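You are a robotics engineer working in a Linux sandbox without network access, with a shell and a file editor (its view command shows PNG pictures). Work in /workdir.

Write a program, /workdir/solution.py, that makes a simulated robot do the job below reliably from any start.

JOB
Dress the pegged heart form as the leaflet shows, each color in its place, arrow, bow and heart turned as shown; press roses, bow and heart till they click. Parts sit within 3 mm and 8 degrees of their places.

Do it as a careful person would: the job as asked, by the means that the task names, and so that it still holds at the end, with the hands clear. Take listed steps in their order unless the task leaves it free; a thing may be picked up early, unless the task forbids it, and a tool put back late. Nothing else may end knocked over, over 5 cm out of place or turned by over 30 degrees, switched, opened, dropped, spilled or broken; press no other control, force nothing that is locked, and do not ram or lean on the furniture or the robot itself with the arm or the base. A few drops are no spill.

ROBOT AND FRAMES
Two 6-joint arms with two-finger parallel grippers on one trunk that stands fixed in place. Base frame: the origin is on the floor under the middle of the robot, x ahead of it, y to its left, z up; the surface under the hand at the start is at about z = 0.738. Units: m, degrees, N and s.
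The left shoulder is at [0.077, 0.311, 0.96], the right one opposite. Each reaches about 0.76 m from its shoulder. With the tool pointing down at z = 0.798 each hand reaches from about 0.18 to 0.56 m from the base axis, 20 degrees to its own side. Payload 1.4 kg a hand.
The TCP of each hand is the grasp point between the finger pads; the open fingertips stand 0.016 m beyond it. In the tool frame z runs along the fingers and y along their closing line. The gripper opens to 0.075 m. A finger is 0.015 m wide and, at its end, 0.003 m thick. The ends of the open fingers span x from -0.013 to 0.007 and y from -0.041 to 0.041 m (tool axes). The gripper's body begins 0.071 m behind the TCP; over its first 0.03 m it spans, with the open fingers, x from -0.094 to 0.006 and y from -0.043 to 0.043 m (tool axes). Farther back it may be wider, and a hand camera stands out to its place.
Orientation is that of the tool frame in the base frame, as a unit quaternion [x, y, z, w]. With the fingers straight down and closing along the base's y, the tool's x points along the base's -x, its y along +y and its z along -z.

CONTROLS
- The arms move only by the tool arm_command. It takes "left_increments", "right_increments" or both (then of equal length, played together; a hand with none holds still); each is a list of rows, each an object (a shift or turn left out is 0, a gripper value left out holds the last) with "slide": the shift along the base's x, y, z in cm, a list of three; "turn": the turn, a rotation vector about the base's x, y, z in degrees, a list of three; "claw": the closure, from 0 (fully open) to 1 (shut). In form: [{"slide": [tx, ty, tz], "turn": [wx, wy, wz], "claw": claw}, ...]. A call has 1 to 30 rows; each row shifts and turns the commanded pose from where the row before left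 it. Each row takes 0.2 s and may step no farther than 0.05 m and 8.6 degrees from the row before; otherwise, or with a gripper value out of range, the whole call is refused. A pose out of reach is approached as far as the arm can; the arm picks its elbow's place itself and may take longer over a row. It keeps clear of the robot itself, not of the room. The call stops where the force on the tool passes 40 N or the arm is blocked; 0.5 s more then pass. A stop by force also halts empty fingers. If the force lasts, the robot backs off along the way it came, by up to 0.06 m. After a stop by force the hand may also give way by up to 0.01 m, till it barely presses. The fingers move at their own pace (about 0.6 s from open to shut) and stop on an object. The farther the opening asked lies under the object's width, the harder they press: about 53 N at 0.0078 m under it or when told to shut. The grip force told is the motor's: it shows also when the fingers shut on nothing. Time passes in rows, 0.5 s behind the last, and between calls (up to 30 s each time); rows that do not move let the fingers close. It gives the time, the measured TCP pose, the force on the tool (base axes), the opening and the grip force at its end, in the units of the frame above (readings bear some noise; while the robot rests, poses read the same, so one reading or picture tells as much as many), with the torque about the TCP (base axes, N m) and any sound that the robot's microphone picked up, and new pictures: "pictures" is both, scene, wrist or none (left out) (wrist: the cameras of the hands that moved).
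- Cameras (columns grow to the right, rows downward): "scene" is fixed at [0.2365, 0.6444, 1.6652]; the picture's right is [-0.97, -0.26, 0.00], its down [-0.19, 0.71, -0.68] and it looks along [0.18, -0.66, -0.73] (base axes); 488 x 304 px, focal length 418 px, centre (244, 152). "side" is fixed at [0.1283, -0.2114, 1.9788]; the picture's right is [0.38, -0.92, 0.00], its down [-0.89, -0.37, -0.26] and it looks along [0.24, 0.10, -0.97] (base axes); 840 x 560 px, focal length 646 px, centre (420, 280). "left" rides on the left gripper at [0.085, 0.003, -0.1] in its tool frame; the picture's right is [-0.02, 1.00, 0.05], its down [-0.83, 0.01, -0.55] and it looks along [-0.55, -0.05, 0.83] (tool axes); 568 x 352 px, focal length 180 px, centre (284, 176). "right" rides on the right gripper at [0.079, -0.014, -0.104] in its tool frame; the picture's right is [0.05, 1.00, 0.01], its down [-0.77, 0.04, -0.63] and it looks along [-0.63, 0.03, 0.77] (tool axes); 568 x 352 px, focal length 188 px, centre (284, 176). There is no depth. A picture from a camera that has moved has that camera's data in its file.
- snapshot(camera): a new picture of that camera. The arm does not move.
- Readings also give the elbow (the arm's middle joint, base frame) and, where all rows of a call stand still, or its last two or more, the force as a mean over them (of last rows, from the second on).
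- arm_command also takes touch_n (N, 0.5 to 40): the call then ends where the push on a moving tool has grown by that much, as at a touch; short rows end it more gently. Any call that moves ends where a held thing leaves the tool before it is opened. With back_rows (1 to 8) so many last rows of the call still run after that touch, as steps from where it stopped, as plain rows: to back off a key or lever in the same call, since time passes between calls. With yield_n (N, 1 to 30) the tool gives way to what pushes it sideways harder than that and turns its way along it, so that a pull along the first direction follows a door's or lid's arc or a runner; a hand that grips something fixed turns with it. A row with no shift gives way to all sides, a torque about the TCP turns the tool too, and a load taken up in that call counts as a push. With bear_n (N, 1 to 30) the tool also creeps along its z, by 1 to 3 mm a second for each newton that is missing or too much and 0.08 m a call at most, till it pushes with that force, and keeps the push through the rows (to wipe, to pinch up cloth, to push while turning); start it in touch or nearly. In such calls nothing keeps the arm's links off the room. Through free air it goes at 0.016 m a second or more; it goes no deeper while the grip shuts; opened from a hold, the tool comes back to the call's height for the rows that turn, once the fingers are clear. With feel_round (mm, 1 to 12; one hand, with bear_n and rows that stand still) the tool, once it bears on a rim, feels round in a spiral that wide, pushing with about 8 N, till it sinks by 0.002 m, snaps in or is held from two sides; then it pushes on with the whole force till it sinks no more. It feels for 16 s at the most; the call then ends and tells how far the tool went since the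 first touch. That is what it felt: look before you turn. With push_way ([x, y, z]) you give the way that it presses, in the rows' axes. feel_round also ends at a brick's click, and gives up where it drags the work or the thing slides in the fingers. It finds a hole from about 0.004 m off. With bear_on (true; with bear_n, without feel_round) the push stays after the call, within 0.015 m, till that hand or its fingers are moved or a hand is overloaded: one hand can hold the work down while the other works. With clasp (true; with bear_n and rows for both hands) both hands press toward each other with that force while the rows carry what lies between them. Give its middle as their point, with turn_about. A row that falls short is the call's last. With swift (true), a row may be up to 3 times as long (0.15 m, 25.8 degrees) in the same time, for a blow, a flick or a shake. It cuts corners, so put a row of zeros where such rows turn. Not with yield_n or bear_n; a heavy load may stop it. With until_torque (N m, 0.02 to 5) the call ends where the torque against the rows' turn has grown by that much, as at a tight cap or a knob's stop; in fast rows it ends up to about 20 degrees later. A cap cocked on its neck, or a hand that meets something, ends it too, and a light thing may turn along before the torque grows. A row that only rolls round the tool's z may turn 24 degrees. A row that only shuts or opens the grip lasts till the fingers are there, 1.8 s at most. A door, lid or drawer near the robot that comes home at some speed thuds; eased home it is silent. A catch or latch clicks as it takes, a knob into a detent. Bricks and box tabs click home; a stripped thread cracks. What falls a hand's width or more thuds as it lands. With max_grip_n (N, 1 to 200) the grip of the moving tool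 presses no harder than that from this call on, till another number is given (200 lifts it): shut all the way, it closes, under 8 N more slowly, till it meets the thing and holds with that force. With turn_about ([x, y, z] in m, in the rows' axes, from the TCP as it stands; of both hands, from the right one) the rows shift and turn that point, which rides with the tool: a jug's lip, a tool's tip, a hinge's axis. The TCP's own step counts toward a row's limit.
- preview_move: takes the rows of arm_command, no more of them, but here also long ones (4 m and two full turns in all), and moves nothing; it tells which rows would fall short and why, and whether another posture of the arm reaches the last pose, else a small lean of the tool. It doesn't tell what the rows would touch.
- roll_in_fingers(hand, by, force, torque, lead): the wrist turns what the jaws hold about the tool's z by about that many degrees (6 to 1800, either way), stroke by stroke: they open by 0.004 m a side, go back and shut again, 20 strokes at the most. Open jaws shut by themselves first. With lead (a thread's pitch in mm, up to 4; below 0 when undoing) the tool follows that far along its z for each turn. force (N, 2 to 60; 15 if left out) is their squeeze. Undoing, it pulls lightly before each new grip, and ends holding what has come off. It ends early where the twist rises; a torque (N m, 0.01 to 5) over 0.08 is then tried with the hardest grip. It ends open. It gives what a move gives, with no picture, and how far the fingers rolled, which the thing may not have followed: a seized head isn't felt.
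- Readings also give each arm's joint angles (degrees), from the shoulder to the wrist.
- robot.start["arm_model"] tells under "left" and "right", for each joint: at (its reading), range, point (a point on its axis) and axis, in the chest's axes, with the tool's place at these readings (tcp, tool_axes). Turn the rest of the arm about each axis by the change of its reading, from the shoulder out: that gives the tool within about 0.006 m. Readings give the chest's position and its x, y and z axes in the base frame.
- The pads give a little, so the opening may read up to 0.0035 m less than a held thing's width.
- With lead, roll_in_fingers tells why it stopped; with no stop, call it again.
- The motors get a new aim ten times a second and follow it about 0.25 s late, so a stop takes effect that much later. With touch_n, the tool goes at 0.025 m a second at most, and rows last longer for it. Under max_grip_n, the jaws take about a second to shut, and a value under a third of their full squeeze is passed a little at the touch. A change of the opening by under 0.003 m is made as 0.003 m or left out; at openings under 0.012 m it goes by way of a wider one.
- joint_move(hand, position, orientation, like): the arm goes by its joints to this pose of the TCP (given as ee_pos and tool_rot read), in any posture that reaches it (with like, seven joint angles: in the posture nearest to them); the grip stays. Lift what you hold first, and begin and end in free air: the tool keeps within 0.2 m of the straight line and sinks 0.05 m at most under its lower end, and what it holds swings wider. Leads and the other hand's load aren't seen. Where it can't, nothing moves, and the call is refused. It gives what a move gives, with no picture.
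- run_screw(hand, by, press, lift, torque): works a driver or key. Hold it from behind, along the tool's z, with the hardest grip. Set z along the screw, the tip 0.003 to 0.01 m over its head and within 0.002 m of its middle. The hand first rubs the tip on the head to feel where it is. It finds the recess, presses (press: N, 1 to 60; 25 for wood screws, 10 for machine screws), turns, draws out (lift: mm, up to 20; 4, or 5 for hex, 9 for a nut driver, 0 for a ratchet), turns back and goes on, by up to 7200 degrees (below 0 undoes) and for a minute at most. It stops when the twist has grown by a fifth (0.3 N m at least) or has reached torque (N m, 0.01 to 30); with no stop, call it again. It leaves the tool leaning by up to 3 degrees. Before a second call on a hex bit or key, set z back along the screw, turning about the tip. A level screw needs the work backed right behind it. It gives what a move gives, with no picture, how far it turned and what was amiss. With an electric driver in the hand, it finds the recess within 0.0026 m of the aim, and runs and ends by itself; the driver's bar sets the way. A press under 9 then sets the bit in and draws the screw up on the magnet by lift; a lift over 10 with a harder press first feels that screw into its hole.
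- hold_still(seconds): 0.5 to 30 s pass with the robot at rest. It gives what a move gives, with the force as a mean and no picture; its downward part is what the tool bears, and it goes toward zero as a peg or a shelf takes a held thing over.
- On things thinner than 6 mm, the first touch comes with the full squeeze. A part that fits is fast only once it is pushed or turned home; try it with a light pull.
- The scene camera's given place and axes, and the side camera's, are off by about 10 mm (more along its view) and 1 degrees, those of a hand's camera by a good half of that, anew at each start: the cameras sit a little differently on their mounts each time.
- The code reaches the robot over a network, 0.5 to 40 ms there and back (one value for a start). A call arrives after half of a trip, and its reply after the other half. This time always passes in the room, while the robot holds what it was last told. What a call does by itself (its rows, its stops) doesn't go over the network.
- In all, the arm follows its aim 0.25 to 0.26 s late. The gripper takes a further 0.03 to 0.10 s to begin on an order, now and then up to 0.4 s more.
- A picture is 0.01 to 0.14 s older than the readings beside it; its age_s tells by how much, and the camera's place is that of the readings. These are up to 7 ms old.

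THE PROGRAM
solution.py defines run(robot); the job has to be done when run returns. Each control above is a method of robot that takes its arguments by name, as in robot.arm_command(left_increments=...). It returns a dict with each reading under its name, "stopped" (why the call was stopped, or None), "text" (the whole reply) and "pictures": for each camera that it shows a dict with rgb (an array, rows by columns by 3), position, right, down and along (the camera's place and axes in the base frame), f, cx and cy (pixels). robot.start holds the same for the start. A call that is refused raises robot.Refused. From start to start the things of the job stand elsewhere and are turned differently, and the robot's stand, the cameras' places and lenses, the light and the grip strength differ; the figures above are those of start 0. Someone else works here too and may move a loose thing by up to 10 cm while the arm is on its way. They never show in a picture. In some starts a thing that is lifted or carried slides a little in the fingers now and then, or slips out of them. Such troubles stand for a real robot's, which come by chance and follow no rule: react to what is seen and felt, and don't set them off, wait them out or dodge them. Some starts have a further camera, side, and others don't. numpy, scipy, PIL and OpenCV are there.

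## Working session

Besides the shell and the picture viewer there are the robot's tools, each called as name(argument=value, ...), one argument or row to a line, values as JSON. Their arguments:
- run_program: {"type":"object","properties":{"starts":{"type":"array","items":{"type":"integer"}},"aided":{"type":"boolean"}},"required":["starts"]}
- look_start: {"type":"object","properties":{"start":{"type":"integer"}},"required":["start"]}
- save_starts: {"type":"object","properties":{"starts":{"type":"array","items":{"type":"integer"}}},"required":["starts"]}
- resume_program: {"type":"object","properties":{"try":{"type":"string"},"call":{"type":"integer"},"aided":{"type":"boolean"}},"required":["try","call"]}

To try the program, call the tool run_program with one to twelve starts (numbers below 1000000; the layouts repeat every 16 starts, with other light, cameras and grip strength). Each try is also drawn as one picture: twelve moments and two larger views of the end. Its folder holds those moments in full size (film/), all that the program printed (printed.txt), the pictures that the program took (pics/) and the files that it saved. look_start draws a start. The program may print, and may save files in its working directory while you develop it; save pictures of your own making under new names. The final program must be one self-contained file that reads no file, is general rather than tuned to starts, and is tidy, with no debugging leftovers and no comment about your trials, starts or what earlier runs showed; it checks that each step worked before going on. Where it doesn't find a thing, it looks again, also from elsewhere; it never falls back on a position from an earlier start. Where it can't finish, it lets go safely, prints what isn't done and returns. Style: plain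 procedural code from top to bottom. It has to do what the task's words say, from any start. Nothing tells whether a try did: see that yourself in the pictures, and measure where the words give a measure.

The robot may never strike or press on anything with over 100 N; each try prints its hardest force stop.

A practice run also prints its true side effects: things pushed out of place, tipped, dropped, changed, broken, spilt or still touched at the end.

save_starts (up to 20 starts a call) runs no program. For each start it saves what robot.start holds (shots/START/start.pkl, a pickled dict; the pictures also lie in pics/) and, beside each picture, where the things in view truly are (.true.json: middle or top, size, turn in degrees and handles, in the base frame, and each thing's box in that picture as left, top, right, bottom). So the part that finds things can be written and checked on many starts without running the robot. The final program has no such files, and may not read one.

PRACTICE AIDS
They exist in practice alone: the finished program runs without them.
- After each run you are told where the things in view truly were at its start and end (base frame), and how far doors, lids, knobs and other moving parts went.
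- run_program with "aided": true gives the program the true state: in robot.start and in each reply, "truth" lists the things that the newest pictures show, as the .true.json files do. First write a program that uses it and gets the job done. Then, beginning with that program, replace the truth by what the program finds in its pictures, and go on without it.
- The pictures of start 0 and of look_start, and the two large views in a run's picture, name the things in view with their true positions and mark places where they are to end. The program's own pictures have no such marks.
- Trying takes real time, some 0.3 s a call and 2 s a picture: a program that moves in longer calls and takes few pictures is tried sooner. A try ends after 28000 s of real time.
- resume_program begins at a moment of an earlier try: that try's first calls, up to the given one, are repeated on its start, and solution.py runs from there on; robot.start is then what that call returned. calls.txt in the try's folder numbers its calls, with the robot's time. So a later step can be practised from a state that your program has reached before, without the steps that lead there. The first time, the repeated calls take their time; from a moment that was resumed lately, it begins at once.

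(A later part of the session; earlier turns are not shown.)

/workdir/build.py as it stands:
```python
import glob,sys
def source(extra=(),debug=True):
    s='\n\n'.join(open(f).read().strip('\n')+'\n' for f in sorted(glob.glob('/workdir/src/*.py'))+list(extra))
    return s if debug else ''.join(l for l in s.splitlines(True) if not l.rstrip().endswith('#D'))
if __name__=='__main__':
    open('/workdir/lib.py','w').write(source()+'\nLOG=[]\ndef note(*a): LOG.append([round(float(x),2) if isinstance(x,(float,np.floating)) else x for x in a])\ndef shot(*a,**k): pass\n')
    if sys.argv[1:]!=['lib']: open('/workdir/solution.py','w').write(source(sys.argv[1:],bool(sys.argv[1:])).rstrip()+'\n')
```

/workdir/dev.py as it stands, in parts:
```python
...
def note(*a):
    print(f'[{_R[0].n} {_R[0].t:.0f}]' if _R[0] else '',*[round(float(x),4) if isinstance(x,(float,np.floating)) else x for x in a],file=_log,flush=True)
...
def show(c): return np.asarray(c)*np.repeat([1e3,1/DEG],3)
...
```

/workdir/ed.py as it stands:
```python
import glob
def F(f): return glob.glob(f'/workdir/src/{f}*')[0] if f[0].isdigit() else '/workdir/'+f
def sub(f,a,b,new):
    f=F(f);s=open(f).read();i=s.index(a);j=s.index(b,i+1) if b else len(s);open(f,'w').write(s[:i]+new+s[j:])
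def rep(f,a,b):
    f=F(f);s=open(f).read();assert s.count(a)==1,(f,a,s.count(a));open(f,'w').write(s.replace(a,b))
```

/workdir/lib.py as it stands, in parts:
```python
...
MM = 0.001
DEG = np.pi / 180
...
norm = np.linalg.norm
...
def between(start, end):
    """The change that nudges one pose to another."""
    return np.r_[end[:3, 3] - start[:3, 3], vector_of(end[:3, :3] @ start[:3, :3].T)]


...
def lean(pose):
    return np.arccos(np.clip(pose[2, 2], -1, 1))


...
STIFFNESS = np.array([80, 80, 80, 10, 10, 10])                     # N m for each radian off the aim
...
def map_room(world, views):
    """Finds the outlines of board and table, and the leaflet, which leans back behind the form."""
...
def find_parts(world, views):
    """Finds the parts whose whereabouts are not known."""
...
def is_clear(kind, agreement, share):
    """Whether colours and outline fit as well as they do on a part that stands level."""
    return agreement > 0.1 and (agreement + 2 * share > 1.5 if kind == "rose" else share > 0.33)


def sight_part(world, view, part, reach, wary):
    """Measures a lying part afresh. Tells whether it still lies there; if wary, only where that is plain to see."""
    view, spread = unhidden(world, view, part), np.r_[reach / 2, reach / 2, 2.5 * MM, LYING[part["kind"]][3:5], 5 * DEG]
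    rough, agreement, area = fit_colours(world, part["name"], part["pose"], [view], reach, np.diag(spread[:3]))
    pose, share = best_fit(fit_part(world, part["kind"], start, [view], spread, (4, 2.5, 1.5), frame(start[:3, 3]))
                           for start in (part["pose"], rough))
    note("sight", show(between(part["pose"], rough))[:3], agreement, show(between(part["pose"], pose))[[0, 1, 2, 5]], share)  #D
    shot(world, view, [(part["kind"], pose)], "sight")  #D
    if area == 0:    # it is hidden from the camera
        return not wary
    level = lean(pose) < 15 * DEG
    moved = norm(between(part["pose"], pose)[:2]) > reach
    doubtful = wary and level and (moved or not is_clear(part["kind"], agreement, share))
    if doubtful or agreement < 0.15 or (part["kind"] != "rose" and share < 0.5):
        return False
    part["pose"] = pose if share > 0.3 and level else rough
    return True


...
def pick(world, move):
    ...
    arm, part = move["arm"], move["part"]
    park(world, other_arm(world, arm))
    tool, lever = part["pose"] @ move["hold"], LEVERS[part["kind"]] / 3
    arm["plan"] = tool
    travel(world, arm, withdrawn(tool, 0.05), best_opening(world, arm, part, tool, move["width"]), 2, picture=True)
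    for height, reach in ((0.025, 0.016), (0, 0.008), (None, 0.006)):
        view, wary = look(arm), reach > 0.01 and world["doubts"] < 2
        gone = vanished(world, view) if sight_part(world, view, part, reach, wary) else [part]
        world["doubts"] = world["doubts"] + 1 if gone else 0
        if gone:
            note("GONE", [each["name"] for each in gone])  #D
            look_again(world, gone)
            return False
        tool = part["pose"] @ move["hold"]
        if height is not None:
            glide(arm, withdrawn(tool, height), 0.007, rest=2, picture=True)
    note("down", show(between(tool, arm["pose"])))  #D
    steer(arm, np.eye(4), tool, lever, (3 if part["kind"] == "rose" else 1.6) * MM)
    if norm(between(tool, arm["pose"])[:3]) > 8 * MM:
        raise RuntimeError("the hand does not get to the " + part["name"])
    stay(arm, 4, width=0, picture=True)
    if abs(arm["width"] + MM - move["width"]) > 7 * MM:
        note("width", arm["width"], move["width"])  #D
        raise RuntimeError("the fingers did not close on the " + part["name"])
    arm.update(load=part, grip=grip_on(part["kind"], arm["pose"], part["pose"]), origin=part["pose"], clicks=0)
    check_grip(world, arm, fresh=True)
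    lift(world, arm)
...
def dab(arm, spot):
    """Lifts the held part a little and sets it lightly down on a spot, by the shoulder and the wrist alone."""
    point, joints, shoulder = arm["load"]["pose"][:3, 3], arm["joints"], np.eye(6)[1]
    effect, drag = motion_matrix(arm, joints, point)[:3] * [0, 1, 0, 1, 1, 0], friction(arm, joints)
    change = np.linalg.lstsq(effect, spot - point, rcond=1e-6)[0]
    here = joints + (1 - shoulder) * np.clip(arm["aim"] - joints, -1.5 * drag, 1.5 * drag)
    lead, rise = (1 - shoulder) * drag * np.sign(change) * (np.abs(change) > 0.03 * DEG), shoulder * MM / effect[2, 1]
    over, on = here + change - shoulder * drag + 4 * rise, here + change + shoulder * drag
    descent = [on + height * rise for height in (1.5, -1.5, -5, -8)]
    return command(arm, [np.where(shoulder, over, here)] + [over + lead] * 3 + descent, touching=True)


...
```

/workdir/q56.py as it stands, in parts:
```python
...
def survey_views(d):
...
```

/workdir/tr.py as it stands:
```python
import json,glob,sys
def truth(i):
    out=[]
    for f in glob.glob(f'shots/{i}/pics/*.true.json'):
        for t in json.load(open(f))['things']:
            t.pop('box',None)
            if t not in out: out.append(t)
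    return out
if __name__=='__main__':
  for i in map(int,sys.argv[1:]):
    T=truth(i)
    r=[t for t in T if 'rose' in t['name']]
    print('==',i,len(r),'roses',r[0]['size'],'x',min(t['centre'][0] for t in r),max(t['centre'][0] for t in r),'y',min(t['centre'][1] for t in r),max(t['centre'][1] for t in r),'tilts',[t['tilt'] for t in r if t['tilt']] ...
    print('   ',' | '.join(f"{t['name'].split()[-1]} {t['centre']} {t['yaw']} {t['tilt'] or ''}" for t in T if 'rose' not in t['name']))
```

```bash
cd /workdir && cat > /tmp/e.py <<'E'
from ed import *
rep('70','''        world["doubts"] = world["doubts"] + 1 if gone else 0
        if gone:
''','''        if gone and world["doubts"] < 4:    # what the search finds in the same place time and again is there
            world["doubts"] += 1
''')
rep('70','''    note("down", show(between(tool, arm["pose"])))  #D
''','''    note("down", show(between(tool, arm["pose"])))  #D
    world["doubts"] = 0
''')
rep('70','''    return agreement > 0.1 and (agreement + 2 * share > 1.5 if kind == "rose" else share > 0.33)''',
'''    return agreement + share > 0.55 and (agreement + 2 * share > 1.5 if kind == "rose" else share > 0.33)''')
rep('70','''    if doubtful or agreement < 0.15 or (part''','''    if doubtful or agreement + share < 0.55 or (part''')
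rep('70','''    descent = [on + height * rise for height in (1.5, -1.5, -5, -8)]
''','''    depth = np.clip(7 * effect[2, 1] ** 2 / STIFFNESS[1] / MM, 4, 8)    # a folded arm is stiffer
    descent = [on + height * rise for height in np.linspace(1.5, -depth, 4)]
''')
E
PYTHONPATH=. python3 /tmp/e.py && python3 build.py dev.py; grep -h "grip \[" runs/02[6-9]*/log.txt runs/030*/log.txt | python3 -c "
import sys,re,numpy as np
A=np.array([[float(x) for x in re.search(r'\] ([-\d.]+) \[[^\]]*\] ([\d.]+) slide',l).groups()] for l in sys.stdin]);print(len(A));print(A[np.argsort(A.sum(1))[:12]].round(2).tolist());print(A[np.argsort(A[:,1])[:12]].round(2).tolist())"
cat > q60.py <<'E'
from q56 import *
from tr import truth
for d in sys.argv[1:]:
    w,V=survey_views(d);old=w['parts'];L=w['leaflet'];w['parts']=[];map_room(w,V);find_parts(w,V)
    out=[]
    for p in old:
        q=min([q for q in w['parts'] if q['name']==p['name']],key=lambda q:norm(q['pose'][:3,3]-p['pose'][:3,3]),default=None)
        if q is None or norm(q['pose'][:3,3]-p['pose'][:3,3])>.005 or abs(lean(q['pose'])-lean(p['pose']))>.1: out.append((p['name'],p['pose'][:2,3]*100,round(lean(p['pose'])/DEG),q and q['pose'][:2,3]*100,q and round(lean(q['pose'])/DEG)))
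    print(d,len(old),len(w['parts']),round(norm(L[:3,3]-w['leaflet'][:3,3])/MM),[round(lean(q['pose'])/DEG) for q in w['parts'] if lean(q['pose'])>.2],out,flush=True)
E
D=($(cd runs; ls -d 029* 030*)); (python3 q60.py ${D[@]:0:9} > o1.txt 2>&1 & python3 q60.py ${D[@]:9} > o2.txt 2>&1; wait; cat o1.txt o2.txt)
```

```text
1352
[[-1.0, 0.0], [-1.0, 0.0], [-1.0, 0.0], [-1.0, 0.37], [0.07, 0.14], [0.13, 0.37], [0.22, 0.28], [0.25, 0.26], [0.25, 0.3], [0.31, 0.25], [0.3, 0.29], [0.23, 0.36]]
[[-1.0, 0.0], [-1.0, 0.0], [-1.0, 0.0], [0.07, 0.14], [0.71, 0.18], [0.31, 0.25], [0.25, 0.26], [0.72, 0.27], [0.22, 0.28], [0.3, 0.29], [0.87, 0.29], [0.25, 0.3]]
029_start160 14 14 0 [] []
029_start162 14 14 0 [] []
029_start164 14 14 0 [] []
029_start165 14 14 0 [] []
029_start167 14 14 0 [] []
029_start168 14 14 0 [] []
030_start321 14 14 0 [] []
030_start323 14 14 0 [180] []
030_start324 14 14 0 [] []
030_start326 14 14 0 [] []
030_start328 14 14 0 [] []
030_start329 14 14 0 [] []
030_start330 14 14 0 [] []
030_start331 14 14 0 [180] []
030_start332 14 14 0 [180] []
030_start333 14 14 0 [180, 180] []
030_start334 14 14 0 [] []
030_start335 14 14 0 [] []
```

run_program(
  starts=[334,1614,1603,1610,1608,1601,1612,1613,1611,1606,1615,1607],
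)

```text
start 334: the program crashed; ended at 1935 s after 1001 calls; force stops 0; side effects: none; picture: runs/031_start334/film.png
truly, at the start (base frame, m): pegged heart form middle [0.41, -0.126, 0.761], turned -90.0 degrees; cupid arrow middle [0.323, -0.493, 0.757], turned -14.0 degrees; pop-on rose middle [0.599, 0.079, 0.765], turned 141.0 degrees; pop-on rose middle [0.559, 0.014, 0.765], turned 18.0 degrees; pop-on rose middle [0.407, 0.114, 0.765], turned -35.0 degrees; pop-on rose middle [0.327, 0.146, 0.765], turned -137.0 degrees; pop-on rose middle [0.578, 0.255, 0.756], turned -14.0 degrees; pop-on rose middle [0.343, 0.245, 0.765], turned 89.0 degrees; pop-on rose middle [0.58, 0.168, 0.765], turned 160.0 degrees; pop-on rose middle [0.411, 0.281, 0.756], turned -78.0 degrees; pop-on rose middle [0.346, 0.061, 0.765], turned -157.0 degrees; pop-on rose middle [0.486, 0.269, 0.756], turned -105.0 degrees; pop-on rose middle [0.645, 0.229, 0.756], turned -93.0 degrees; ribbon bow middle [0.431, -0.386, 0.755], turned -118.0 degrees; pop-on heart middle [0.251, -0.53, 0.754], turned -127.0 degrees; wreath project board middle [0.396, -0.147, 0.742], turned -98.0 degrees
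truly, at the end (base frame, m): pegged heart form middle [0.409, -0.126, 0.761], turned -90.0 degrees; cupid arrow middle [0.323, -0.493, 0.757], turned -14.0 degrees; pop-on rose middle [0.293, -0.125, 0.784], turned 96.0 degrees; pop-on rose middle [0.411, -0.011, 0.784], turned 18.0 degrees; pop-on rose middle [0.41, -0.24, 0.784], turned -80.0 degrees; pop-on rose middle [0.508, -0.226, 0.784], turned -167.0 degrees; pop-on rose middle [0.332, -0.164, 0.784], turned -59.0 degrees; pop-on rose middle [0.332, -0.087, 0.784], turned -45.0 degrees; pop-on rose middle [0.509, -0.026, 0.784], turned 132.0 degrees; pop-on rose middle [0.37, -0.203, 0.784], turned -139.0 degrees; pop-on rose middle [0.525, -0.175, 0.784], turned -158.0 degrees; pop-on rose middle [0.526, -0.077, 0.784], turned -167.0 degrees; pop-on rose middle [0.727, 0.245, 0.762], turned -74.0 degrees; ribbon bow middle [0.431, -0.386, 0.755], turned -118.0 degrees; pop-on heart middle [0.251, -0.53, 0.754], turned -127.0 degrees; wreath project board middle [0.396, -0.147, 0.742], turned -98.0 degrees
Trying again: no way to take the pink rose
Trying again: no way to take the pink rose
Trying again: no way to take the pink rose
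Trying again: no way to take the pink rose
Trying again: no way to take the pink rose
Trying again: no way to take the pink rose
Trying again: no way to take the pink rose
Trying again: no way to take the pink rose
Trying again: no pink rose in sight
Trying again: no way to take the pink rose
Traceback (most recent call last):
  File "solution.py", line 2067, in run
    attempt(world, dress_form)
    ~~~~~~~^^^^^^^^^^^^^^^^^^^
  File "solution.py", line 2054, in attempt
    action(world, *arguments)
    ~~~~~~^^^^^^^^^^^^^^^^^^^
  File "solution.py", line 2030, in dress_form
    take_stock(world)
    ~~~~~~~~~~^^^^^^^
  File "solution.py", line 1417, in take_stock
    views = survey(world)
  File "solution.py", line 993, in survey
    views += take_pictures(world, arm, poses)
             ~~~~~~~~~~~~~^^^^^^^^^^^^^^^^^^^
  File "solution.py", line 954, in take_pictures
    travel(world, arm, poses.pop(nearest), OPENING, rest=3, picture=True)
    ~~~~~~^^^^^^^^^^^^^^^^^^^^^^^^^^^^^^^^^^^^^^^^^^^^^^^^^^^^^^^^^^^^^^^
  File "solution.py", line 541, in travel
    reset_aim(arm)
    ~~~~~~~~~^^^^^
  File "solution.py", line 351, in reset_aim
    take_readings(arm, arm["robot"].joint_move(hand=arm["name"], position=pose[:3, 3].tolist(), like=arm["angles"],
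                       ~~~~~~~~~~~~~~~~~~~~~~~^^^^^^^^^^^^^^^^^^^^^^^^^^^^^^^^^^^^^^^^^^^^^^^^^^^^^^^^^^^^^^^^^^^^^
  File "solution.py", line 2086, in f
    if _time.time()-_T0>_LIMIT[0] or s.n>1000: raise TimeoutError('watchdog')
                                               ^^^^^^^^^^^^^^^^^^^^^^^^^^^^^^
TimeoutError: watchdog

start 1614: the program ran to its end; ended at 800 s after 409 calls; force stops 0; side effects: none; picture: runs/031_start1614/film.png
truly, at the start (base frame, m): pegged heart form middle [0.41, -0.126, 0.761], turned -90.0 degrees; cupid arrow middle [0.323, -0.493, 0.757], turned -14.0 degrees; pop-on rose middle [0.599, 0.079, 0.765], turned 141.0 degrees; pop-on rose middle [0.559, 0.014, 0.765], turned 18.0 degrees; pop-on rose middle [0.407, 0.114, 0.765], turned -35.0 degrees; pop-on rose middle [0.327, 0.146, 0.765], turned -137.0 degrees; pop-on rose middle [0.578, 0.255, 0.756], turned -14.0 degrees; pop-on rose middle [0.343, 0.245, 0.765], turned 89.0 degrees; pop-on rose middle [0.58, 0.168, 0.765], turned 160.0 degrees; pop-on rose middle [0.411, 0.281, 0.756], turned -78.0 degrees; pop-on rose middle [0.346, 0.061, 0.765], turned -157.0 degrees; pop-on rose middle [0.486, 0.269, 0.756], turned -105.0 degrees; pop-on rose middle [0.645, 0.229, 0.756], turned -93.0 degrees; ribbon bow middle [0.431, -0.386, 0.755], turned -118.0 degrees; pop-on heart middle [0.251, -0.53, 0.754], turned -127.0 degrees; wreath project board middle [0.396, -0.147, 0.742], turned -98.0 degrees
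truly, at the end (base frame, m): pegged heart form middle [0.409, -0.126, 0.761], turned -90.0 degrees; cupid arrow middle [0.416, -0.15, 0.776], turned -66.0 degrees; pop-on rose middle [0.293, -0.125, 0.784], turned 94.0 degrees; pop-on rose middle [0.411, -0.011, 0.784], turned 20.0 degrees; pop-on rose middle [0.41, -0.24, 0.784], turned -79.0 degrees; pop-on rose middle [0.509, -0.226, 0.784], turned -169.0 degrees; pop-on rose middle [0.332, -0.164, 0.784], turned -59.0 degrees; pop-on rose middle [0.332, -0.087, 0.784], turned -45.0 degrees; pop-on rose middle [0.509, -0.026, 0.784], turned 132.0 degrees; pop-on rose middle [0.463, 0.0, 0.784], turned -92.0 degrees; pop-on rose middle [0.525, -0.175, 0.784], turned -159.0 degrees; pop-on rose middle [0.525, -0.077, 0.784], turned -166.0 degrees; pop-on rose middle [0.37, -0.203, 0.784], turned -134.0 degrees; ribbon bow middle [0.491, -0.126, 0.774], turned -91.0 degrees; pop-on heart middle [0.419, -0.153, 0.784], turned -67.0 degrees
The form is dressed.

start 1603: the program crashed; ended at 2037 s after 1001 calls; force stops 0; side effects: rose red is still touched; picture: runs/031_start1603/film.png
truly, at the start (base frame, m): pegged heart form middle [0.357, -0.09, 0.764], turned -89.0 degrees; cupid arrow middle [0.283, -0.518, 0.758], turned -34.0 degrees; pop-on rose middle [0.542, 0.274, 0.759], turned -34.0 degrees; pop-on rose middle [0.296, 0.098, 0.768], turned -109.0 degrees; pop-on rose middle [0.296, 0.262, 0.768], turned 160.0 degrees; pop-on rose middle [0.447, 0.167, 0.768], turned -53.0 degrees; pop-on rose middle [0.591, 0.116, 0.759], turned 25.0 degrees; pop-on rose middle [0.465, 0.242, 0.768], turned -117.0 degrees; pop-on rose middle [0.252, 0.171, 0.768], turned -140.0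 degrees; pop-on rose middle [0.529, 0.168, 0.768], turned -141.0 degrees; pop-on rose middle [0.387, 0.153, 0.768], turned -63.0 degrees; pop-on rose middle [0.403, 0.36, 0.759], turned 5.0 degrees; pop-on rose middle [0.36, 0.102, 0.768], turned -15.0 degrees; ribbon bow middle [0.365, -0.347, 0.757], turned -123.0 degrees; pop-on heart middle [0.217, -0.338, 0.757], turned 79.0 degrees; wreath project board middle [0.35, -0.109, 0.745], turned -103.0 degrees
truly, at the end (base frame, m): pegged heart form middle [0.358, -0.091, 0.764], turned -89.0 degrees; cupid arrow middle [0.283, -0.519, 0.758], turned -33.0 degrees; pop-on rose middle [0.212, -0.095, 0.788], turned 130.0 degrees; pop-on rose middle [0.361, -0.211, 0.788], turned 101.0 degrees; pop-on rose middle [0.356, 0.03, 0.788], turned 128.0 degrees; pop-on rose middle [0.448, 0.166, 0.768], turned -53.0 degrees; pop-on rose middle [0.591, 0.116, 0.759], turned 25.0 degrees; pop-on rose middle [0.465, 0.242, 0.768], turned -117.0 degrees; pop-on rose middle [0.252, 0.171, 0.768], turned -140.0 degrees; pop-on rose middle [0.529, 0.167, 0.768], turned -141.0 degrees; pop-on rose middle [0.387, 0.152, 0.768], turned -63.0 degrees; pop-on rose middle [0.403, 0.36, 0.759], turned 5.0 degrees; pop-on rose middle [0.36, 0.102, 0.768], turned -15.0 degrees; ribbon bow middle [0.366, -0.347, 0.757], turned -123.0 degrees; pop-on heart middle [0.217, -0.339, 0.757], turned 79.0 degrees; wreath project board middle [0.35, -0.11, 0.745], turned -103.0 degrees
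Trying again: the red rose sits askew in the fingers
Trying again: the red rose does not go home
Trying again: the red rose does not go home
Traceback (most recent call last):
  File "solution.py", line 2067, in run
    attempt(world, dress_form)
    ~~~~~~~^^^^^^^^^^^^^^^^^^^
  File "solution.py", line 2054, in attempt
    action(world, *arguments)
    ~~~~~~^^^^^^^^^^^^^^^^^^^
  File "solution.py", line 2037, in dress_form
    work_on(world, steps[0])
    ~~~~~~~^^^^^^^^^^^^^^^^^
  File "solution.py", line 1991, in work_on
    mount(world, move, step)
    ~~~~~^^^^^^^^^^^^^^^^^^^
  File "solution.py", line 1963, in mount
    seat(world, move)
    ~~~~^^^^^^^^^^^^^
  File "solution.py", line 1877, in seat
    if arrow or not dab_for_peg(arm, top[:3, 3], view, 16 + 12 * attempt):
                    ~~~~~~~~~~~^^^^^^^^^^^^^^^^^^^^^^^^^^^^^^^^^^^^^^^^^^
  File "solution.py", line 1854, in dab_for_peg
    if (sunk or caught) and press(arm, level - 4.5 * MM):
                            ~~~~~^^^^^^^^^^^^^^^^^^^^^^^
  File "solution.py", line 1816, in press
    stopped = command(arm, [(arm["aim"] + joints - force * give) / 2] + [joints - force * give] * 3, touching=True)
  File "solution.py", line 364, in command
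    reply = play(arm, rows[:30], pictures="wrist" if picture and len(rows) <= 30 else "none")
  File "solution.py", line 341, in play
    reply = arm["robot"].arm_command(**{arm["name"] + "_increments": rows}, **options)
  File "solution.py", line 2086, in f
    if _time.time()-_T0>_LIMIT[0] or s.n>1000: raise TimeoutError('watchdog')
                                               ^^^^^^^^^^^^^^^^^^^^^^^^^^^^^^
TimeoutError: watchdog

start 1610: the program ran to its end; ended at 1174 s after 569 calls; force stops 1, the hardest at 117 N; side effects: none; picture: runs/031_start1610/film.png
truly, at the start (base frame, m): pegged heart form middle [0.374, -0.182, 0.758], turned -67.0 degrees; cupid arrow middle [0.349, -0.509, 0.754], turned -173.0 degrees; pop-on rose middle [0.537, 0.092, 0.753], turned 59.0 degrees; pop-on rose middle [0.52, 0.262, 0.753], turned -67.0 degrees; pop-on rose middle [0.342, 0.014, 0.762], turned 65.0 degrees; pop-on rose middle [0.456, 0.166, 0.762], turned -179.0 degrees; pop-on rose middle [0.425, 0.257, 0.753], turned 62.0 degrees; pop-on rose middle [0.301, 0.099, 0.762], turned -49.0 degrees; pop-on rose middle [0.387, 0.1, 0.762], turned -29.0 degrees; pop-on rose middle [0.182, -0.031, 0.762], turned -85.0 degrees; pop-on rose middle [0.231, 0.081, 0.762], turned -81.0 degrees; pop-on rose middle [0.285, 0.177, 0.762], turned -100.0 degrees; pop-on rose middle [0.269, 0.002, 0.762], turned 72.0 degrees; ribbon bow middle [0.441, -0.411, 0.752], turned -105.0 degrees; pop-on heart middle [0.326, -0.404, 0.751], turned -98.0 degrees; wreath project board middle [0.355, -0.192, 0.739], turned -85.0 degrees
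truly, at the end (base frame, m): pegged heart form middle [0.388, -0.175, 0.758], turned -74.0 degrees; cupid arrow middle [0.401, -0.196, 0.773], turned -50.0 degrees; pop-on rose middle [0.277, -0.207, 0.781], turned -6.0 degrees; pop-on rose middle [0.357, -0.065, 0.781], turned -172.0 degrees; pop-on rose middle [0.42, -0.284, 0.781], turned -1.0 degrees; pop-on rose middle [0.456, -0.053, 0.781], turned 144.0 degrees; pop-on rose middle [0.303, -0.159, 0.781], turned -37.0 degrees; pop-on rose middle [0.51, -0.243, 0.781], turned -68.0 degrees; pop-on rose middle [0.324, -0.233, 0.781], turned -127.0 degrees; pop-on rose middle [0.404, -0.04, 0.781], turned 152.0 degrees; pop-on rose middle [0.372, -0.259, 0.781], turned 92.0 degrees; pop-on rose middle [0.485, -0.097, 0.781], turned 132.0 degrees; pop-on rose middle [0.512, -0.19, 0.781], turned 80.0 degrees; ribbon bow middle [0.466, -0.151, 0.771], turned -74.0 degrees; pop-on heart middle [0.405, -0.198, 0.782], turned -51.0 degrees; wreath project board middle [0.355, -0.192, 0.739], turned -85.0 degrees
Trying again: stopped in row 4 (left hand): the force on the tool passed its limit at 117 N (the readings are from after the stop); the commanded pose is now the measured one
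The form is dressed.

start 1608: the program ran to its end; ended at 1710 s after 841 calls; force stops 0; side effects: none; picture: runs/031_start1608/film.png
truly, at the start (base frame, m): pegged heart form middle [0.491, 0.018, 0.767], turned -46.0 degrees; cupid arrow middle [0.651, -0.314, 0.763], turned 42.0 degrees; pop-on rose middle [0.325, 0.244, 0.771], turned 23.0 degrees; pop-on rose middle [0.586, 0.499, 0.762], turned 129.0 degrees; pop-on rose middle [0.191, 0.282, 0.771], turned -170.0 degrees; pop-on rose middle [0.24, 0.217, 0.771], turned -21.0 degrees; pop-on rose middle [0.308, 0.17, 0.771], turned -161.0 degrees; pop-on rose middle [0.267, 0.12, 0.771], turned -36.0 degrees; pop-on rose middle [0.437, 0.274, 0.771], turned 74.0 degrees; pop-on rose middle [0.332, 0.32, 0.771], turned -150.0 degrees; pop-on rose middle [0.322, 0.432, 0.762], turned -146.0 degrees; pop-on rose middle [0.496, 0.413, 0.762], turned -56.0 degrees; pop-on rose middle [0.255, 0.331, 0.771], turned -20.0 degrees; ribbon bow middle [0.661, -0.145, 0.761], turned -80.0 degrees; pop-on heart middle [0.473, -0.213, 0.76], turned -28.0 degrees; wreath project board middle [0.483, 0.021, 0.748], turned -60.0 degrees
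truly, at the end (base frame, m): pegged heart form middle [0.491, 0.015, 0.767], turned -46.0 degrees; cupid arrow middle [0.513, 0.001, 0.783], turned -21.0 degrees; pop-on rose middle [0.576, -0.071, 0.792], turned -21.0 degrees; pop-on rose middle [0.407, 0.102, 0.792], turned 59.0 degrees; pop-on rose middle [0.403, -0.071, 0.792], turned -178.0 degrees; pop-on rose middle [0.404, -0.013, 0.792], turned -21.0 degrees; pop-on rose middle [0.639, 0.012, 0.792], turned 168.0 degrees; pop-on rose middle [0.461, -0.072, 0.792], turned -111.0 degrees; pop-on rose middle [0.493, 0.163, 0.792], turned 72.0 degrees; pop-on rose middle [0.543, 0.137, 0.792], turned -164.0 degrees; pop-on rose middle [0.518, -0.072, 0.792], turned -150.0 degrees; pop-on rose middle [0.614, 0.063, 0.792], turned -113.0 degrees; pop-on rose middle [0.438, 0.149, 0.792], turned 85.0 degrees; ribbon bow middle [0.552, 0.076, 0.781], turned -46.0 degrees; pop-on heart middle [0.518, 0.001, 0.792], turned -22.0 degrees
Trying again: the heart does not go home
The form is dressed.

start 1601: the program ran to its end; ended at 950 s after 466 calls; force stops 0; side effects: none; picture: runs/031_start1601/film.png
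truly, at the start (base frame, m): pegged heart form middle [0.487, -0.19, 0.764], turned -89.0 degrees; cupid arrow middle [0.484, -0.525, 0.759], turned 24.0 degrees; pop-on rose middle [0.54, 0.106, 0.768], turned 79.0 degrees; pop-on rose middle [0.567, 0.2, 0.768], turned -23.0 degrees; pop-on rose middle [0.474, 0.254, 0.76], turned 114.0 degrees; pop-on rose middle [0.366, 0.217, 0.768], turned -170.0 degrees; pop-on rose middle [0.344, -0.011, 0.768], turned 157.0 degrees; pop-on rose middle [0.624, 0.034, 0.768], turned -152.0 degrees; pop-on rose middle [0.441, 0.05, 0.768], turned 91.0 degrees; pop-on rose middle [0.626, 0.114, 0.768], turned -23.0 degrees; pop-on rose middle [0.663, 0.201, 0.76], turned 107.0 degrees; pop-on rose middle [0.499, 0.171, 0.768], turned 129.0 degrees; pop-on rose middle [0.426, 0.129, 0.768], turned 155.0 degrees; ribbon bow middle [0.558, -0.409, 0.757], turned -108.0 degrees; pop-on heart middle [0.362, -0.411, 0.756], turned -115.0 degrees; wreath project board middle [0.484, -0.179, 0.744], turned -88.0 degrees
truly, at the end (base frame, m): pegged heart form middle [0.485, -0.19, 0.764], turned -89.0 degrees; cupid arrow middle [0.492, -0.216, 0.78], turned -65.0 degrees; pop-on rose middle [0.488, -0.315, 0.789], turned 19.0 degrees; pop-on rose middle [0.484, -0.065, 0.789], turned -41.0 degrees; pop-on rose middle [0.358, -0.192, 0.789], turned -68.0 degrees; pop-on rose middle [0.401, -0.234, 0.789], turned 104.0 degrees; pop-on rose middle [0.595, -0.297, 0.789], turned 127.0 degrees; pop-on rose middle [0.4, -0.149, 0.789], turned 138.0 degrees; pop-on rose middle [0.591, -0.079, 0.789], turned 62.0 degrees; pop-on rose middle [0.54, -0.051, 0.789], turned -26.0 degrees; pop-on rose middle [0.444, -0.275, 0.789],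 turned 32.0 degrees; pop-on rose middle [0.61, -0.134, 0.789], turned 39.0 degrees; pop-on rose middle [0.613, -0.241, 0.789], turned 155.0 degrees; ribbon bow middle [0.573, -0.189, 0.778], turned -93.0 degrees; pop-on heart middle [0.496, -0.219, 0.79], turned -65.0 degrees
The form is dressed.

start 1612: the program ran to its end; ended at 1076 s after 520 calls; force stops 0; side effects: none; picture: runs/031_start1612/film.png
truly, at the start (base frame, m): pegged heart form middle [0.391, -0.303, 0.755], turned -97.0 degrees; cupid arrow middle [0.324, -0.658, 0.75], turned -9.0 degrees; pop-on rose middle [0.443, -0.123, 0.759], turned 24.0 degrees; pop-on rose middle [0.496, 0.004, 0.759], turned -156.0 degrees; pop-on rose middle [0.43, 0.154, 0.75], turned -2.0 degrees; pop-on rose middle [0.339, -0.025, 0.759], turned -148.0 degrees; pop-on rose middle [0.451, -0.048, 0.759], turned -149.0 degrees; pop-on rose middle [0.55, 0.109, 0.75], turned 136.0 degrees; pop-on rose middle [0.332, -0.08, 0.759], turned -98.0 degrees; pop-on rose middle [0.578, -0.016, 0.759], turned -106.0 degrees; pop-on rose middle [0.619, -0.094, 0.75], turned 130.0 degrees; pop-on rose middle [0.364, 0.06, 0.759], turned -15.0 degrees; pop-on rose middle [0.417, 0.019, 0.759], turned -22.0 degrees; ribbon bow middle [0.401, -0.525, 0.749], turned -123.0 degrees; pop-on heart middle [0.462, -0.593, 0.748], turned -16.0 degrees; wreath project board middle [0.384, -0.297, 0.736], turned -103.0 degrees
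truly, at the end (base frame, m): pegged heart form middle [0.389, -0.302, 0.755], turned -97.0 degrees; cupid arrow middle [0.392, -0.326, 0.769], turned -73.0 degrees; pop-on rose middle [0.405, -0.189, 0.778], turned -23.0 degrees; pop-on rose middle [0.375, -0.414, 0.778], turned 142.0 degrees; pop-on rose middle [0.275, -0.287, 0.778], turned 82.0 degrees; pop-on rose middle [0.5, -0.217, 0.778], turned 109.0 degrees; pop-on rose middle [0.474, -0.412, 0.778], turned -165.0 degrees; pop-on rose middle [0.318, -0.254, 0.778], turned 61.0 degrees; pop-on rose middle [0.308, -0.33, 0.778], turned 170.0 degrees; pop-on rose middle [0.341, -0.373, 0.778], turned 164.0 degrees; pop-on rose middle [0.457, -0.185, 0.778], turned 100.0 degrees; pop-on rose middle [0.509, -0.269, 0.778], turned -135.0 degrees; pop-on rose middle [0.497, -0.365, 0.778], turned 38.0 degrees; ribbon bow middle [0.469, -0.313, 0.767], turned -97.0 degrees; pop-on heart middle [0.395, -0.33, 0.778], turned -73.0 degrees; wreath project board middle [0.384, -0.297, 0.736], turned -103.0 degrees
The form is dressed.

start 1613: the program ran to its end; ended at 1297 s after 590 calls; force stops 0; side effects: none; picture: runs/031_start1613/film.png
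truly, at the start (base frame, m): pegged heart form middle [0.301, -0.311, 0.759], turned -119.0 degrees; cupid arrow middle [0.231, -0.739, 0.746], turned -11.0 degrees; pop-on rose middle [0.402, 0.019, 0.763], turned -25.0 degrees; pop-on rose middle [0.455, -0.153, 0.763], turned -161.0 degrees; pop-on rose middle [0.359, 0.121, 0.755], turned 106.0 degrees; pop-on rose middle [0.279, 0.038, 0.763], turned 102.0 degrees; pop-on rose middle [0.523, 0.091, 0.755], turned -87.0 degrees; pop-on rose middle [0.354, -0.13, 0.763], turned 33.0 degrees; pop-on rose middle [0.381, -0.075, 0.763], turned -85.0 degrees; pop-on rose middle [0.289, -0.095, 0.763], turned -118.0 degrees; pop-on rose middle [0.463, -0.07, 0.763], turned 53.0 degrees; pop-on rose middle [0.296, -0.025, 0.763], turned 3.0 degrees; pop-on rose middle [0.229, -0.045, 0.763], turned 2.0 degrees; ribbon bow middle [0.327, -0.554, 0.753], turned -121.0 degrees; pop-on heart middle [0.139, -0.563, 0.752], turned 116.0 degrees; wreath project board middle [0.303, -0.326, 0.74], turned -101.0 degrees
truly, at the end (base frame, m): pegged heart form middle [0.329, -0.307, 0.759], turned -121.0 degrees; cupid arrow middle [0.322, -0.331, 0.774], turned -97.0 degrees; pop-on rose middle [0.271, -0.405, 0.782], turned -146.0 degrees; pop-on rose middle [0.389, -0.209, 0.782], turned 168.0 degrees; pop-on rose middle [0.23, -0.247, 0.782], turned 146.0 degrees; pop-on rose middle [0.465, -0.272, 0.782], turned -15.0 degrees; pop-on rose middle [0.283, -0.234, 0.782], turned 30.0 degrees; pop-on rose middle [0.243, -0.3, 0.782], turned -75.0 degrees; pop-on rose middle [0.363, -0.443, 0.782], turned -129.0 degrees; pop-on rose middle [0.257, -0.353, 0.782], turned 119.0 degrees; pop-on rose middle [0.403, -0.408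, 0.782], turned 53.0 degrees; pop-on rose middle [0.453, -0.324, 0.782], turned 33.0 degrees; pop-on rose middle [0.439, -0.226, 0.782], turned -105.0 degrees; ribbon bow middle [0.397, -0.353, 0.772], turned -121.0 degrees; pop-on heart middle [0.323, -0.335, 0.782], turned -99.0 degrees; wreath project board middle [0.303, -0.326, 0.74], turned -101.0 degrees
The form is dressed.

start 1611: the program ran to its end; ended at 1311 s after 621 calls; force stops 0; side effects: none; picture: runs/031_start1611/film.png
truly, at the start (base frame, m): pegged heart form middle [0.472, -0.129, 0.766], turned -80.0 degrees; cupid arrow middle [0.588, -0.518, 0.762], turned 165.0 degrees; pop-on rose middle [0.547, 0.093, 0.77], turned -21.0 degrees; pop-on rose middle [0.479, 0.168, 0.77], turned 84.0 degrees; pop-on rose middle [0.372, 0.082, 0.77], turned -87.0 degrees; pop-on rose middle [0.231, 0.131, 0.77], turned -127.0 degrees; pop-on rose middle [0.52, 0.263, 0.77], turned -143.0 degrees; pop-on rose middle [0.413, 0.158, 0.77], turned 78.0 degrees; pop-on rose middle [0.249, 0.276, 0.761], turned 119.0 degrees; pop-on rose middle [0.35, 0.003, 0.77], turned 1.0 degrees; pop-on rose middle [0.582, 0.2, 0.761], turned -102.0 degrees; pop-on rose middle [0.333, 0.245, 0.761], turned -80.0 degrees; pop-on rose middle [0.423, 0.246, 0.77], turned 46.0 degrees; ribbon bow middle [0.592, -0.347, 0.76], turned -96.0 degrees; pop-on heart middle [0.466, -0.412, 0.758], turned 4.0 degrees; wreath project board middle [0.471, -0.146, 0.747], turned -76.0 degrees
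truly, at the end (base frame, m): pegged heart form middle [0.472, -0.129, 0.766], turned -80.0 degrees; cupid arrow middle [0.483, -0.153, 0.781], turned -55.0 degrees; pop-on rose middle [0.353, -0.15, 0.79], turned -49.0 degrees; pop-on rose middle [0.451, -0.011, 0.79], turned 101.0 degrees; pop-on rose middle [0.494, -0.246, 0.79], turned -147.0 degrees; pop-on rose middle [0.4, -0.183, 0.79], turned 112.0 degrees; pop-on rose middle [0.555, -0.009, 0.79], turned -158.0 degrees; pop-on rose middle [0.592, -0.212, 0.79], turned 63.0 degrees; pop-on rose middle [0.385, -0.104, 0.79], turned 42.0 degrees; pop-on rose middle [0.599, -0.157, 0.79], turned 16.0 degrees; pop-on rose middle [0.581, -0.057, 0.79], turned -145.0 degrees; pop-on rose middle [0.446, -0.215, 0.79], turned -169.0 degrees; pop-on rose middle [0.503, 0.01, 0.79], turned 65.0 degrees; ribbon bow middle [0.554, -0.116, 0.78], turned -78.0 degrees; pop-on heart middle [0.487, -0.155, 0.79], turned -56.0 degrees
The form is dressed.

start 1606: the program ran to its end; ended at 1698 s after 781 calls; force stops 1, the hardest at 40 N; side effects: none; picture: runs/031_start1606/film.png
truly, at the start (base frame, m): pegged heart form middle [0.503, -0.092, 0.757], turned -75.0 degrees; cupid arrow middle [0.619, -0.456, 0.752], turned 53.0 degrees; pop-on rose middle [0.467, 0.15, 0.761], turned -2.0 degrees; pop-on rose middle [0.522, 0.286, 0.761], turned -122.0 degrees; pop-on rose middle [0.504, 0.335, 0.753], turned 4.0 degrees; pop-on rose middle [0.62, 0.196, 0.753], turned 35.0 degrees; pop-on rose middle [0.377, 0.213, 0.761], turned 85.0 degrees; pop-on rose middle [0.545, 0.193, 0.761], turned -83.0 degrees; pop-on rose middle [0.279, 0.147, 0.761], turned 130.0 degrees; pop-on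 rose middle [0.448, 0.236, 0.761], turned -73.0 degrees; pop-on rose middle [0.549, 0.131, 0.761], turned -121.0 degrees; pop-on rose middle [0.427, 0.099, 0.761], turned 108.0 degrees; pop-on rose middle [0.252, 0.262, 0.753], turned -66.0 degrees; ribbon bow middle [0.608, -0.3, 0.75], turned -97.0 degrees; pop-on heart middle [0.406, -0.295, 0.749], turned -1.0 degrees; wreath project board middle [0.49, -0.103, 0.737], turned -77.0 degrees
truly, at the end (base frame, m): pegged heart form middle [0.474, -0.095, 0.757], turned -76.0 degrees; cupid arrow middle [0.487, -0.119, 0.773], turned -52.0 degrees; pop-on rose middle [0.505, -0.218, 0.782], turned -46.0 degrees; pop-on rose middle [0.444, 0.029, 0.782], turned -77.0 degrees; pop-on rose middle [0.349, -0.125, 0.782], turned -56.0 degrees; pop-on rose middle [0.38, -0.073, 0.782], turned -172.0 degrees; pop-on rose middle [0.554, 0.039, 0.782], turned 53.0 degrees; pop-on rose middle [0.4, -0.156, 0.782], turned -70.0 degrees; pop-on rose middle [0.606, -0.176, 0.782], turned 86.0 degrees; pop-on rose middle [0.497, 0.055, 0.782], turned -57.0 degrees; pop-on rose middle [0.585, -0.012, 0.782], turned -152.0 degrees; pop-on rose middle [0.452, -0.188, 0.782], turned 19.0 degrees; pop-on rose middle [0.611, -0.117, 0.782], turned -75.0 degrees; ribbon bow middle [0.56, -0.074, 0.771], turned -78.0 degrees; pop-on heart middle [0.491, -0.122, 0.783], turned -53.0 degrees
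Trying again: stopped in row 3 (right hand): the force on the tool passed its limit at 40 N (the readings are from after the stop); the commanded pose is now the measured one
The form is dressed.

start 1615: the program ran to its end; ended at 827 s after 406 calls; force stops 0; side effects: none; picture: runs/031_start1615/film.png
truly, at the start (base frame, m): pegged heart form middle [0.471, -0.181, 0.772], turned -75.0 degrees; cupid arrow middle [0.527, -0.602, 0.767], turned 135.0 degrees; pop-on rose middle [0.403, 0.214, 0.768], turned -103.0 degrees; pop-on rose middle [0.282, 0.162, 0.776], turned 29.0 degrees; pop-on rose middle [0.394, 0.147, 0.776], turned -153.0 degrees; pop-on rose middle [0.547, 0.101, 0.776], turned -150.0 degrees; pop-on rose middle [0.5, 0.232, 0.768], turned -102.0 degrees; pop-on rose middle [0.537, 0.027, 0.776], turned -167.0 degrees; pop-on rose middle [0.349, -0.018, 0.776], turned 116.0 degrees; pop-on rose middle [0.405, 0.045, 0.776], turned 129.0 degrees; pop-on rose middle [0.465, 0.025, 0.776], turned 162.0 degrees; pop-on rose middle [0.438, 0.104, 0.776], turned 10.0 degrees; pop-on rose middle [0.343, 0.038, 0.776], turned 38.0 degrees; ribbon bow middle [0.558, -0.412, 0.766], turned -103.0 degrees; pop-on heart middle [0.436, -0.46, 0.765], turned -171.0 degrees; wreath project board middle [0.464, -0.2, 0.753], turned -83.0 degrees
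truly, at the end (base frame, m): pegged heart form middle [0.47, -0.182, 0.772], turned -75.0 degrees; cupid arrow middle [0.484, -0.205, 0.788], turned -50.0 degrees; pop-on rose middle [0.354, -0.214, 0.796], turned -150.0 degrees; pop-on rose middle [0.503, -0.296, 0.796], turned -45.0 degrees; pop-on rose middle [0.439, -0.067, 0.796], turned -151.0 degrees; pop-on rose middle [0.542, -0.055, 0.796], turned 178.0 degrees; pop-on rose middle [0.382, -0.164, 0.796], turned -178.0 degrees; pop-on rose middle [0.403, -0.242, 0.796], turned 164.0 degrees; pop-on rose middle [0.597, -0.254, 0.796], turned 72.0 degrees; pop-on rose middle [0.453, -0.27, 0.796], turned 103.0 degrees; pop-on rose middle [0.488, -0.041, 0.796], turned 118.0 degrees; pop-on rose middle [0.573, -0.101, 0.796], turned -67.0 degrees; pop-on rose middle [0.6, -0.199, 0.796], turned 66.0 degrees; ribbon bow middle [0.552, -0.159, 0.786], turned -75.0 degrees; pop-on heart middle [0.488, -0.207, 0.797], turned -50.0 degrees; wreath project board middle [0.465, -0.2, 0.753], turned -83.0 degrees
The form is dressed.

start 1607: the program ran to its end; ended at 917 s after 453 calls; force stops 0; side effects: none; picture: runs/031_start1607/film.png
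truly, at the start (base frame, m): pegged heart form middle [0.48, -0.227, 0.761], turned -83.0 degrees; cupid arrow middle [0.471, -0.582, 0.757], turned -5.0 degrees; pop-on rose middle [0.343, 0.171, 0.765], turned -114.0 degrees; pop-on rose middle [0.654, 0.119, 0.757], turned -166.0 degrees; pop-on rose middle [0.426, 0.192, 0.757], turned -21.0 degrees; pop-on rose middle [0.502, 0.07, 0.765], turned 113.0 degrees; pop-on rose middle [0.316, 0.077, 0.765], turned 44.0 degrees; pop-on rose middle [0.594, 0.045, 0.765], turned 114.0 degrees; pop-on rose middle [0.445, 0.056, 0.765], turned 51.0 degrees; pop-on rose middle [0.567, 0.154, 0.765], turned 91.0 degrees; pop-on rose middle [0.519, 0.209, 0.757], turned -87.0 degrees; pop-on rose middle [0.482, 0.126, 0.765], turned 77.0 degrees; pop-on rose middle [0.505, 0.005, 0.765], turned -48.0 degrees; ribbon bow middle [0.542, -0.439, 0.757], turned -109.0 degrees; pop-on heart middle [0.363, -0.632, 0.745], turned 13.0 degrees; wreath project board middle [0.473, -0.216, 0.742], turned -89.0 degrees
truly, at the end (base frame, m): pegged heart form middle [0.479, -0.226, 0.761], turned -83.0 degrees; cupid arrow middle [0.488, -0.251, 0.777], turned -59.0 degrees; pop-on rose middle [0.494, -0.347, 0.786], turned 177.0 degrees; pop-on rose middle [0.357, -0.241, 0.786], turned 135.0 degrees; pop-on rose middle [0.465, -0.106, 0.786], turned -47.0 degrees; pop-on rose middle [0.402, -0.277, 0.786], turned 12.0 degrees; pop-on rose middle [0.596, -0.318, 0.786], turned -1.0 degrees; pop-on rose middle [0.392, -0.196, 0.786], turned 71.0 degrees; pop-on rose middle [0.57, -0.109, 0.786], turned 20.0 degrees; pop-on rose middle [0.448, -0.313, 0.786], turned 17.0 degrees; pop-on rose middle [0.518, -0.087, 0.786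], turned -85.0 degrees; pop-on rose middle [0.594, -0.16, 0.786], turned -13.0 degrees; pop-on rose middle [0.607, -0.263, 0.786], turned -29.0 degrees; ribbon bow middle [0.562, -0.215, 0.777], turned -83.0 degrees; pop-on heart middle [0.492, -0.254, 0.786], turned -60.0 degrees; wreath project board middle [0.473, -0.216, 0.742], turned -89.0 degrees
The form is dressed.
```

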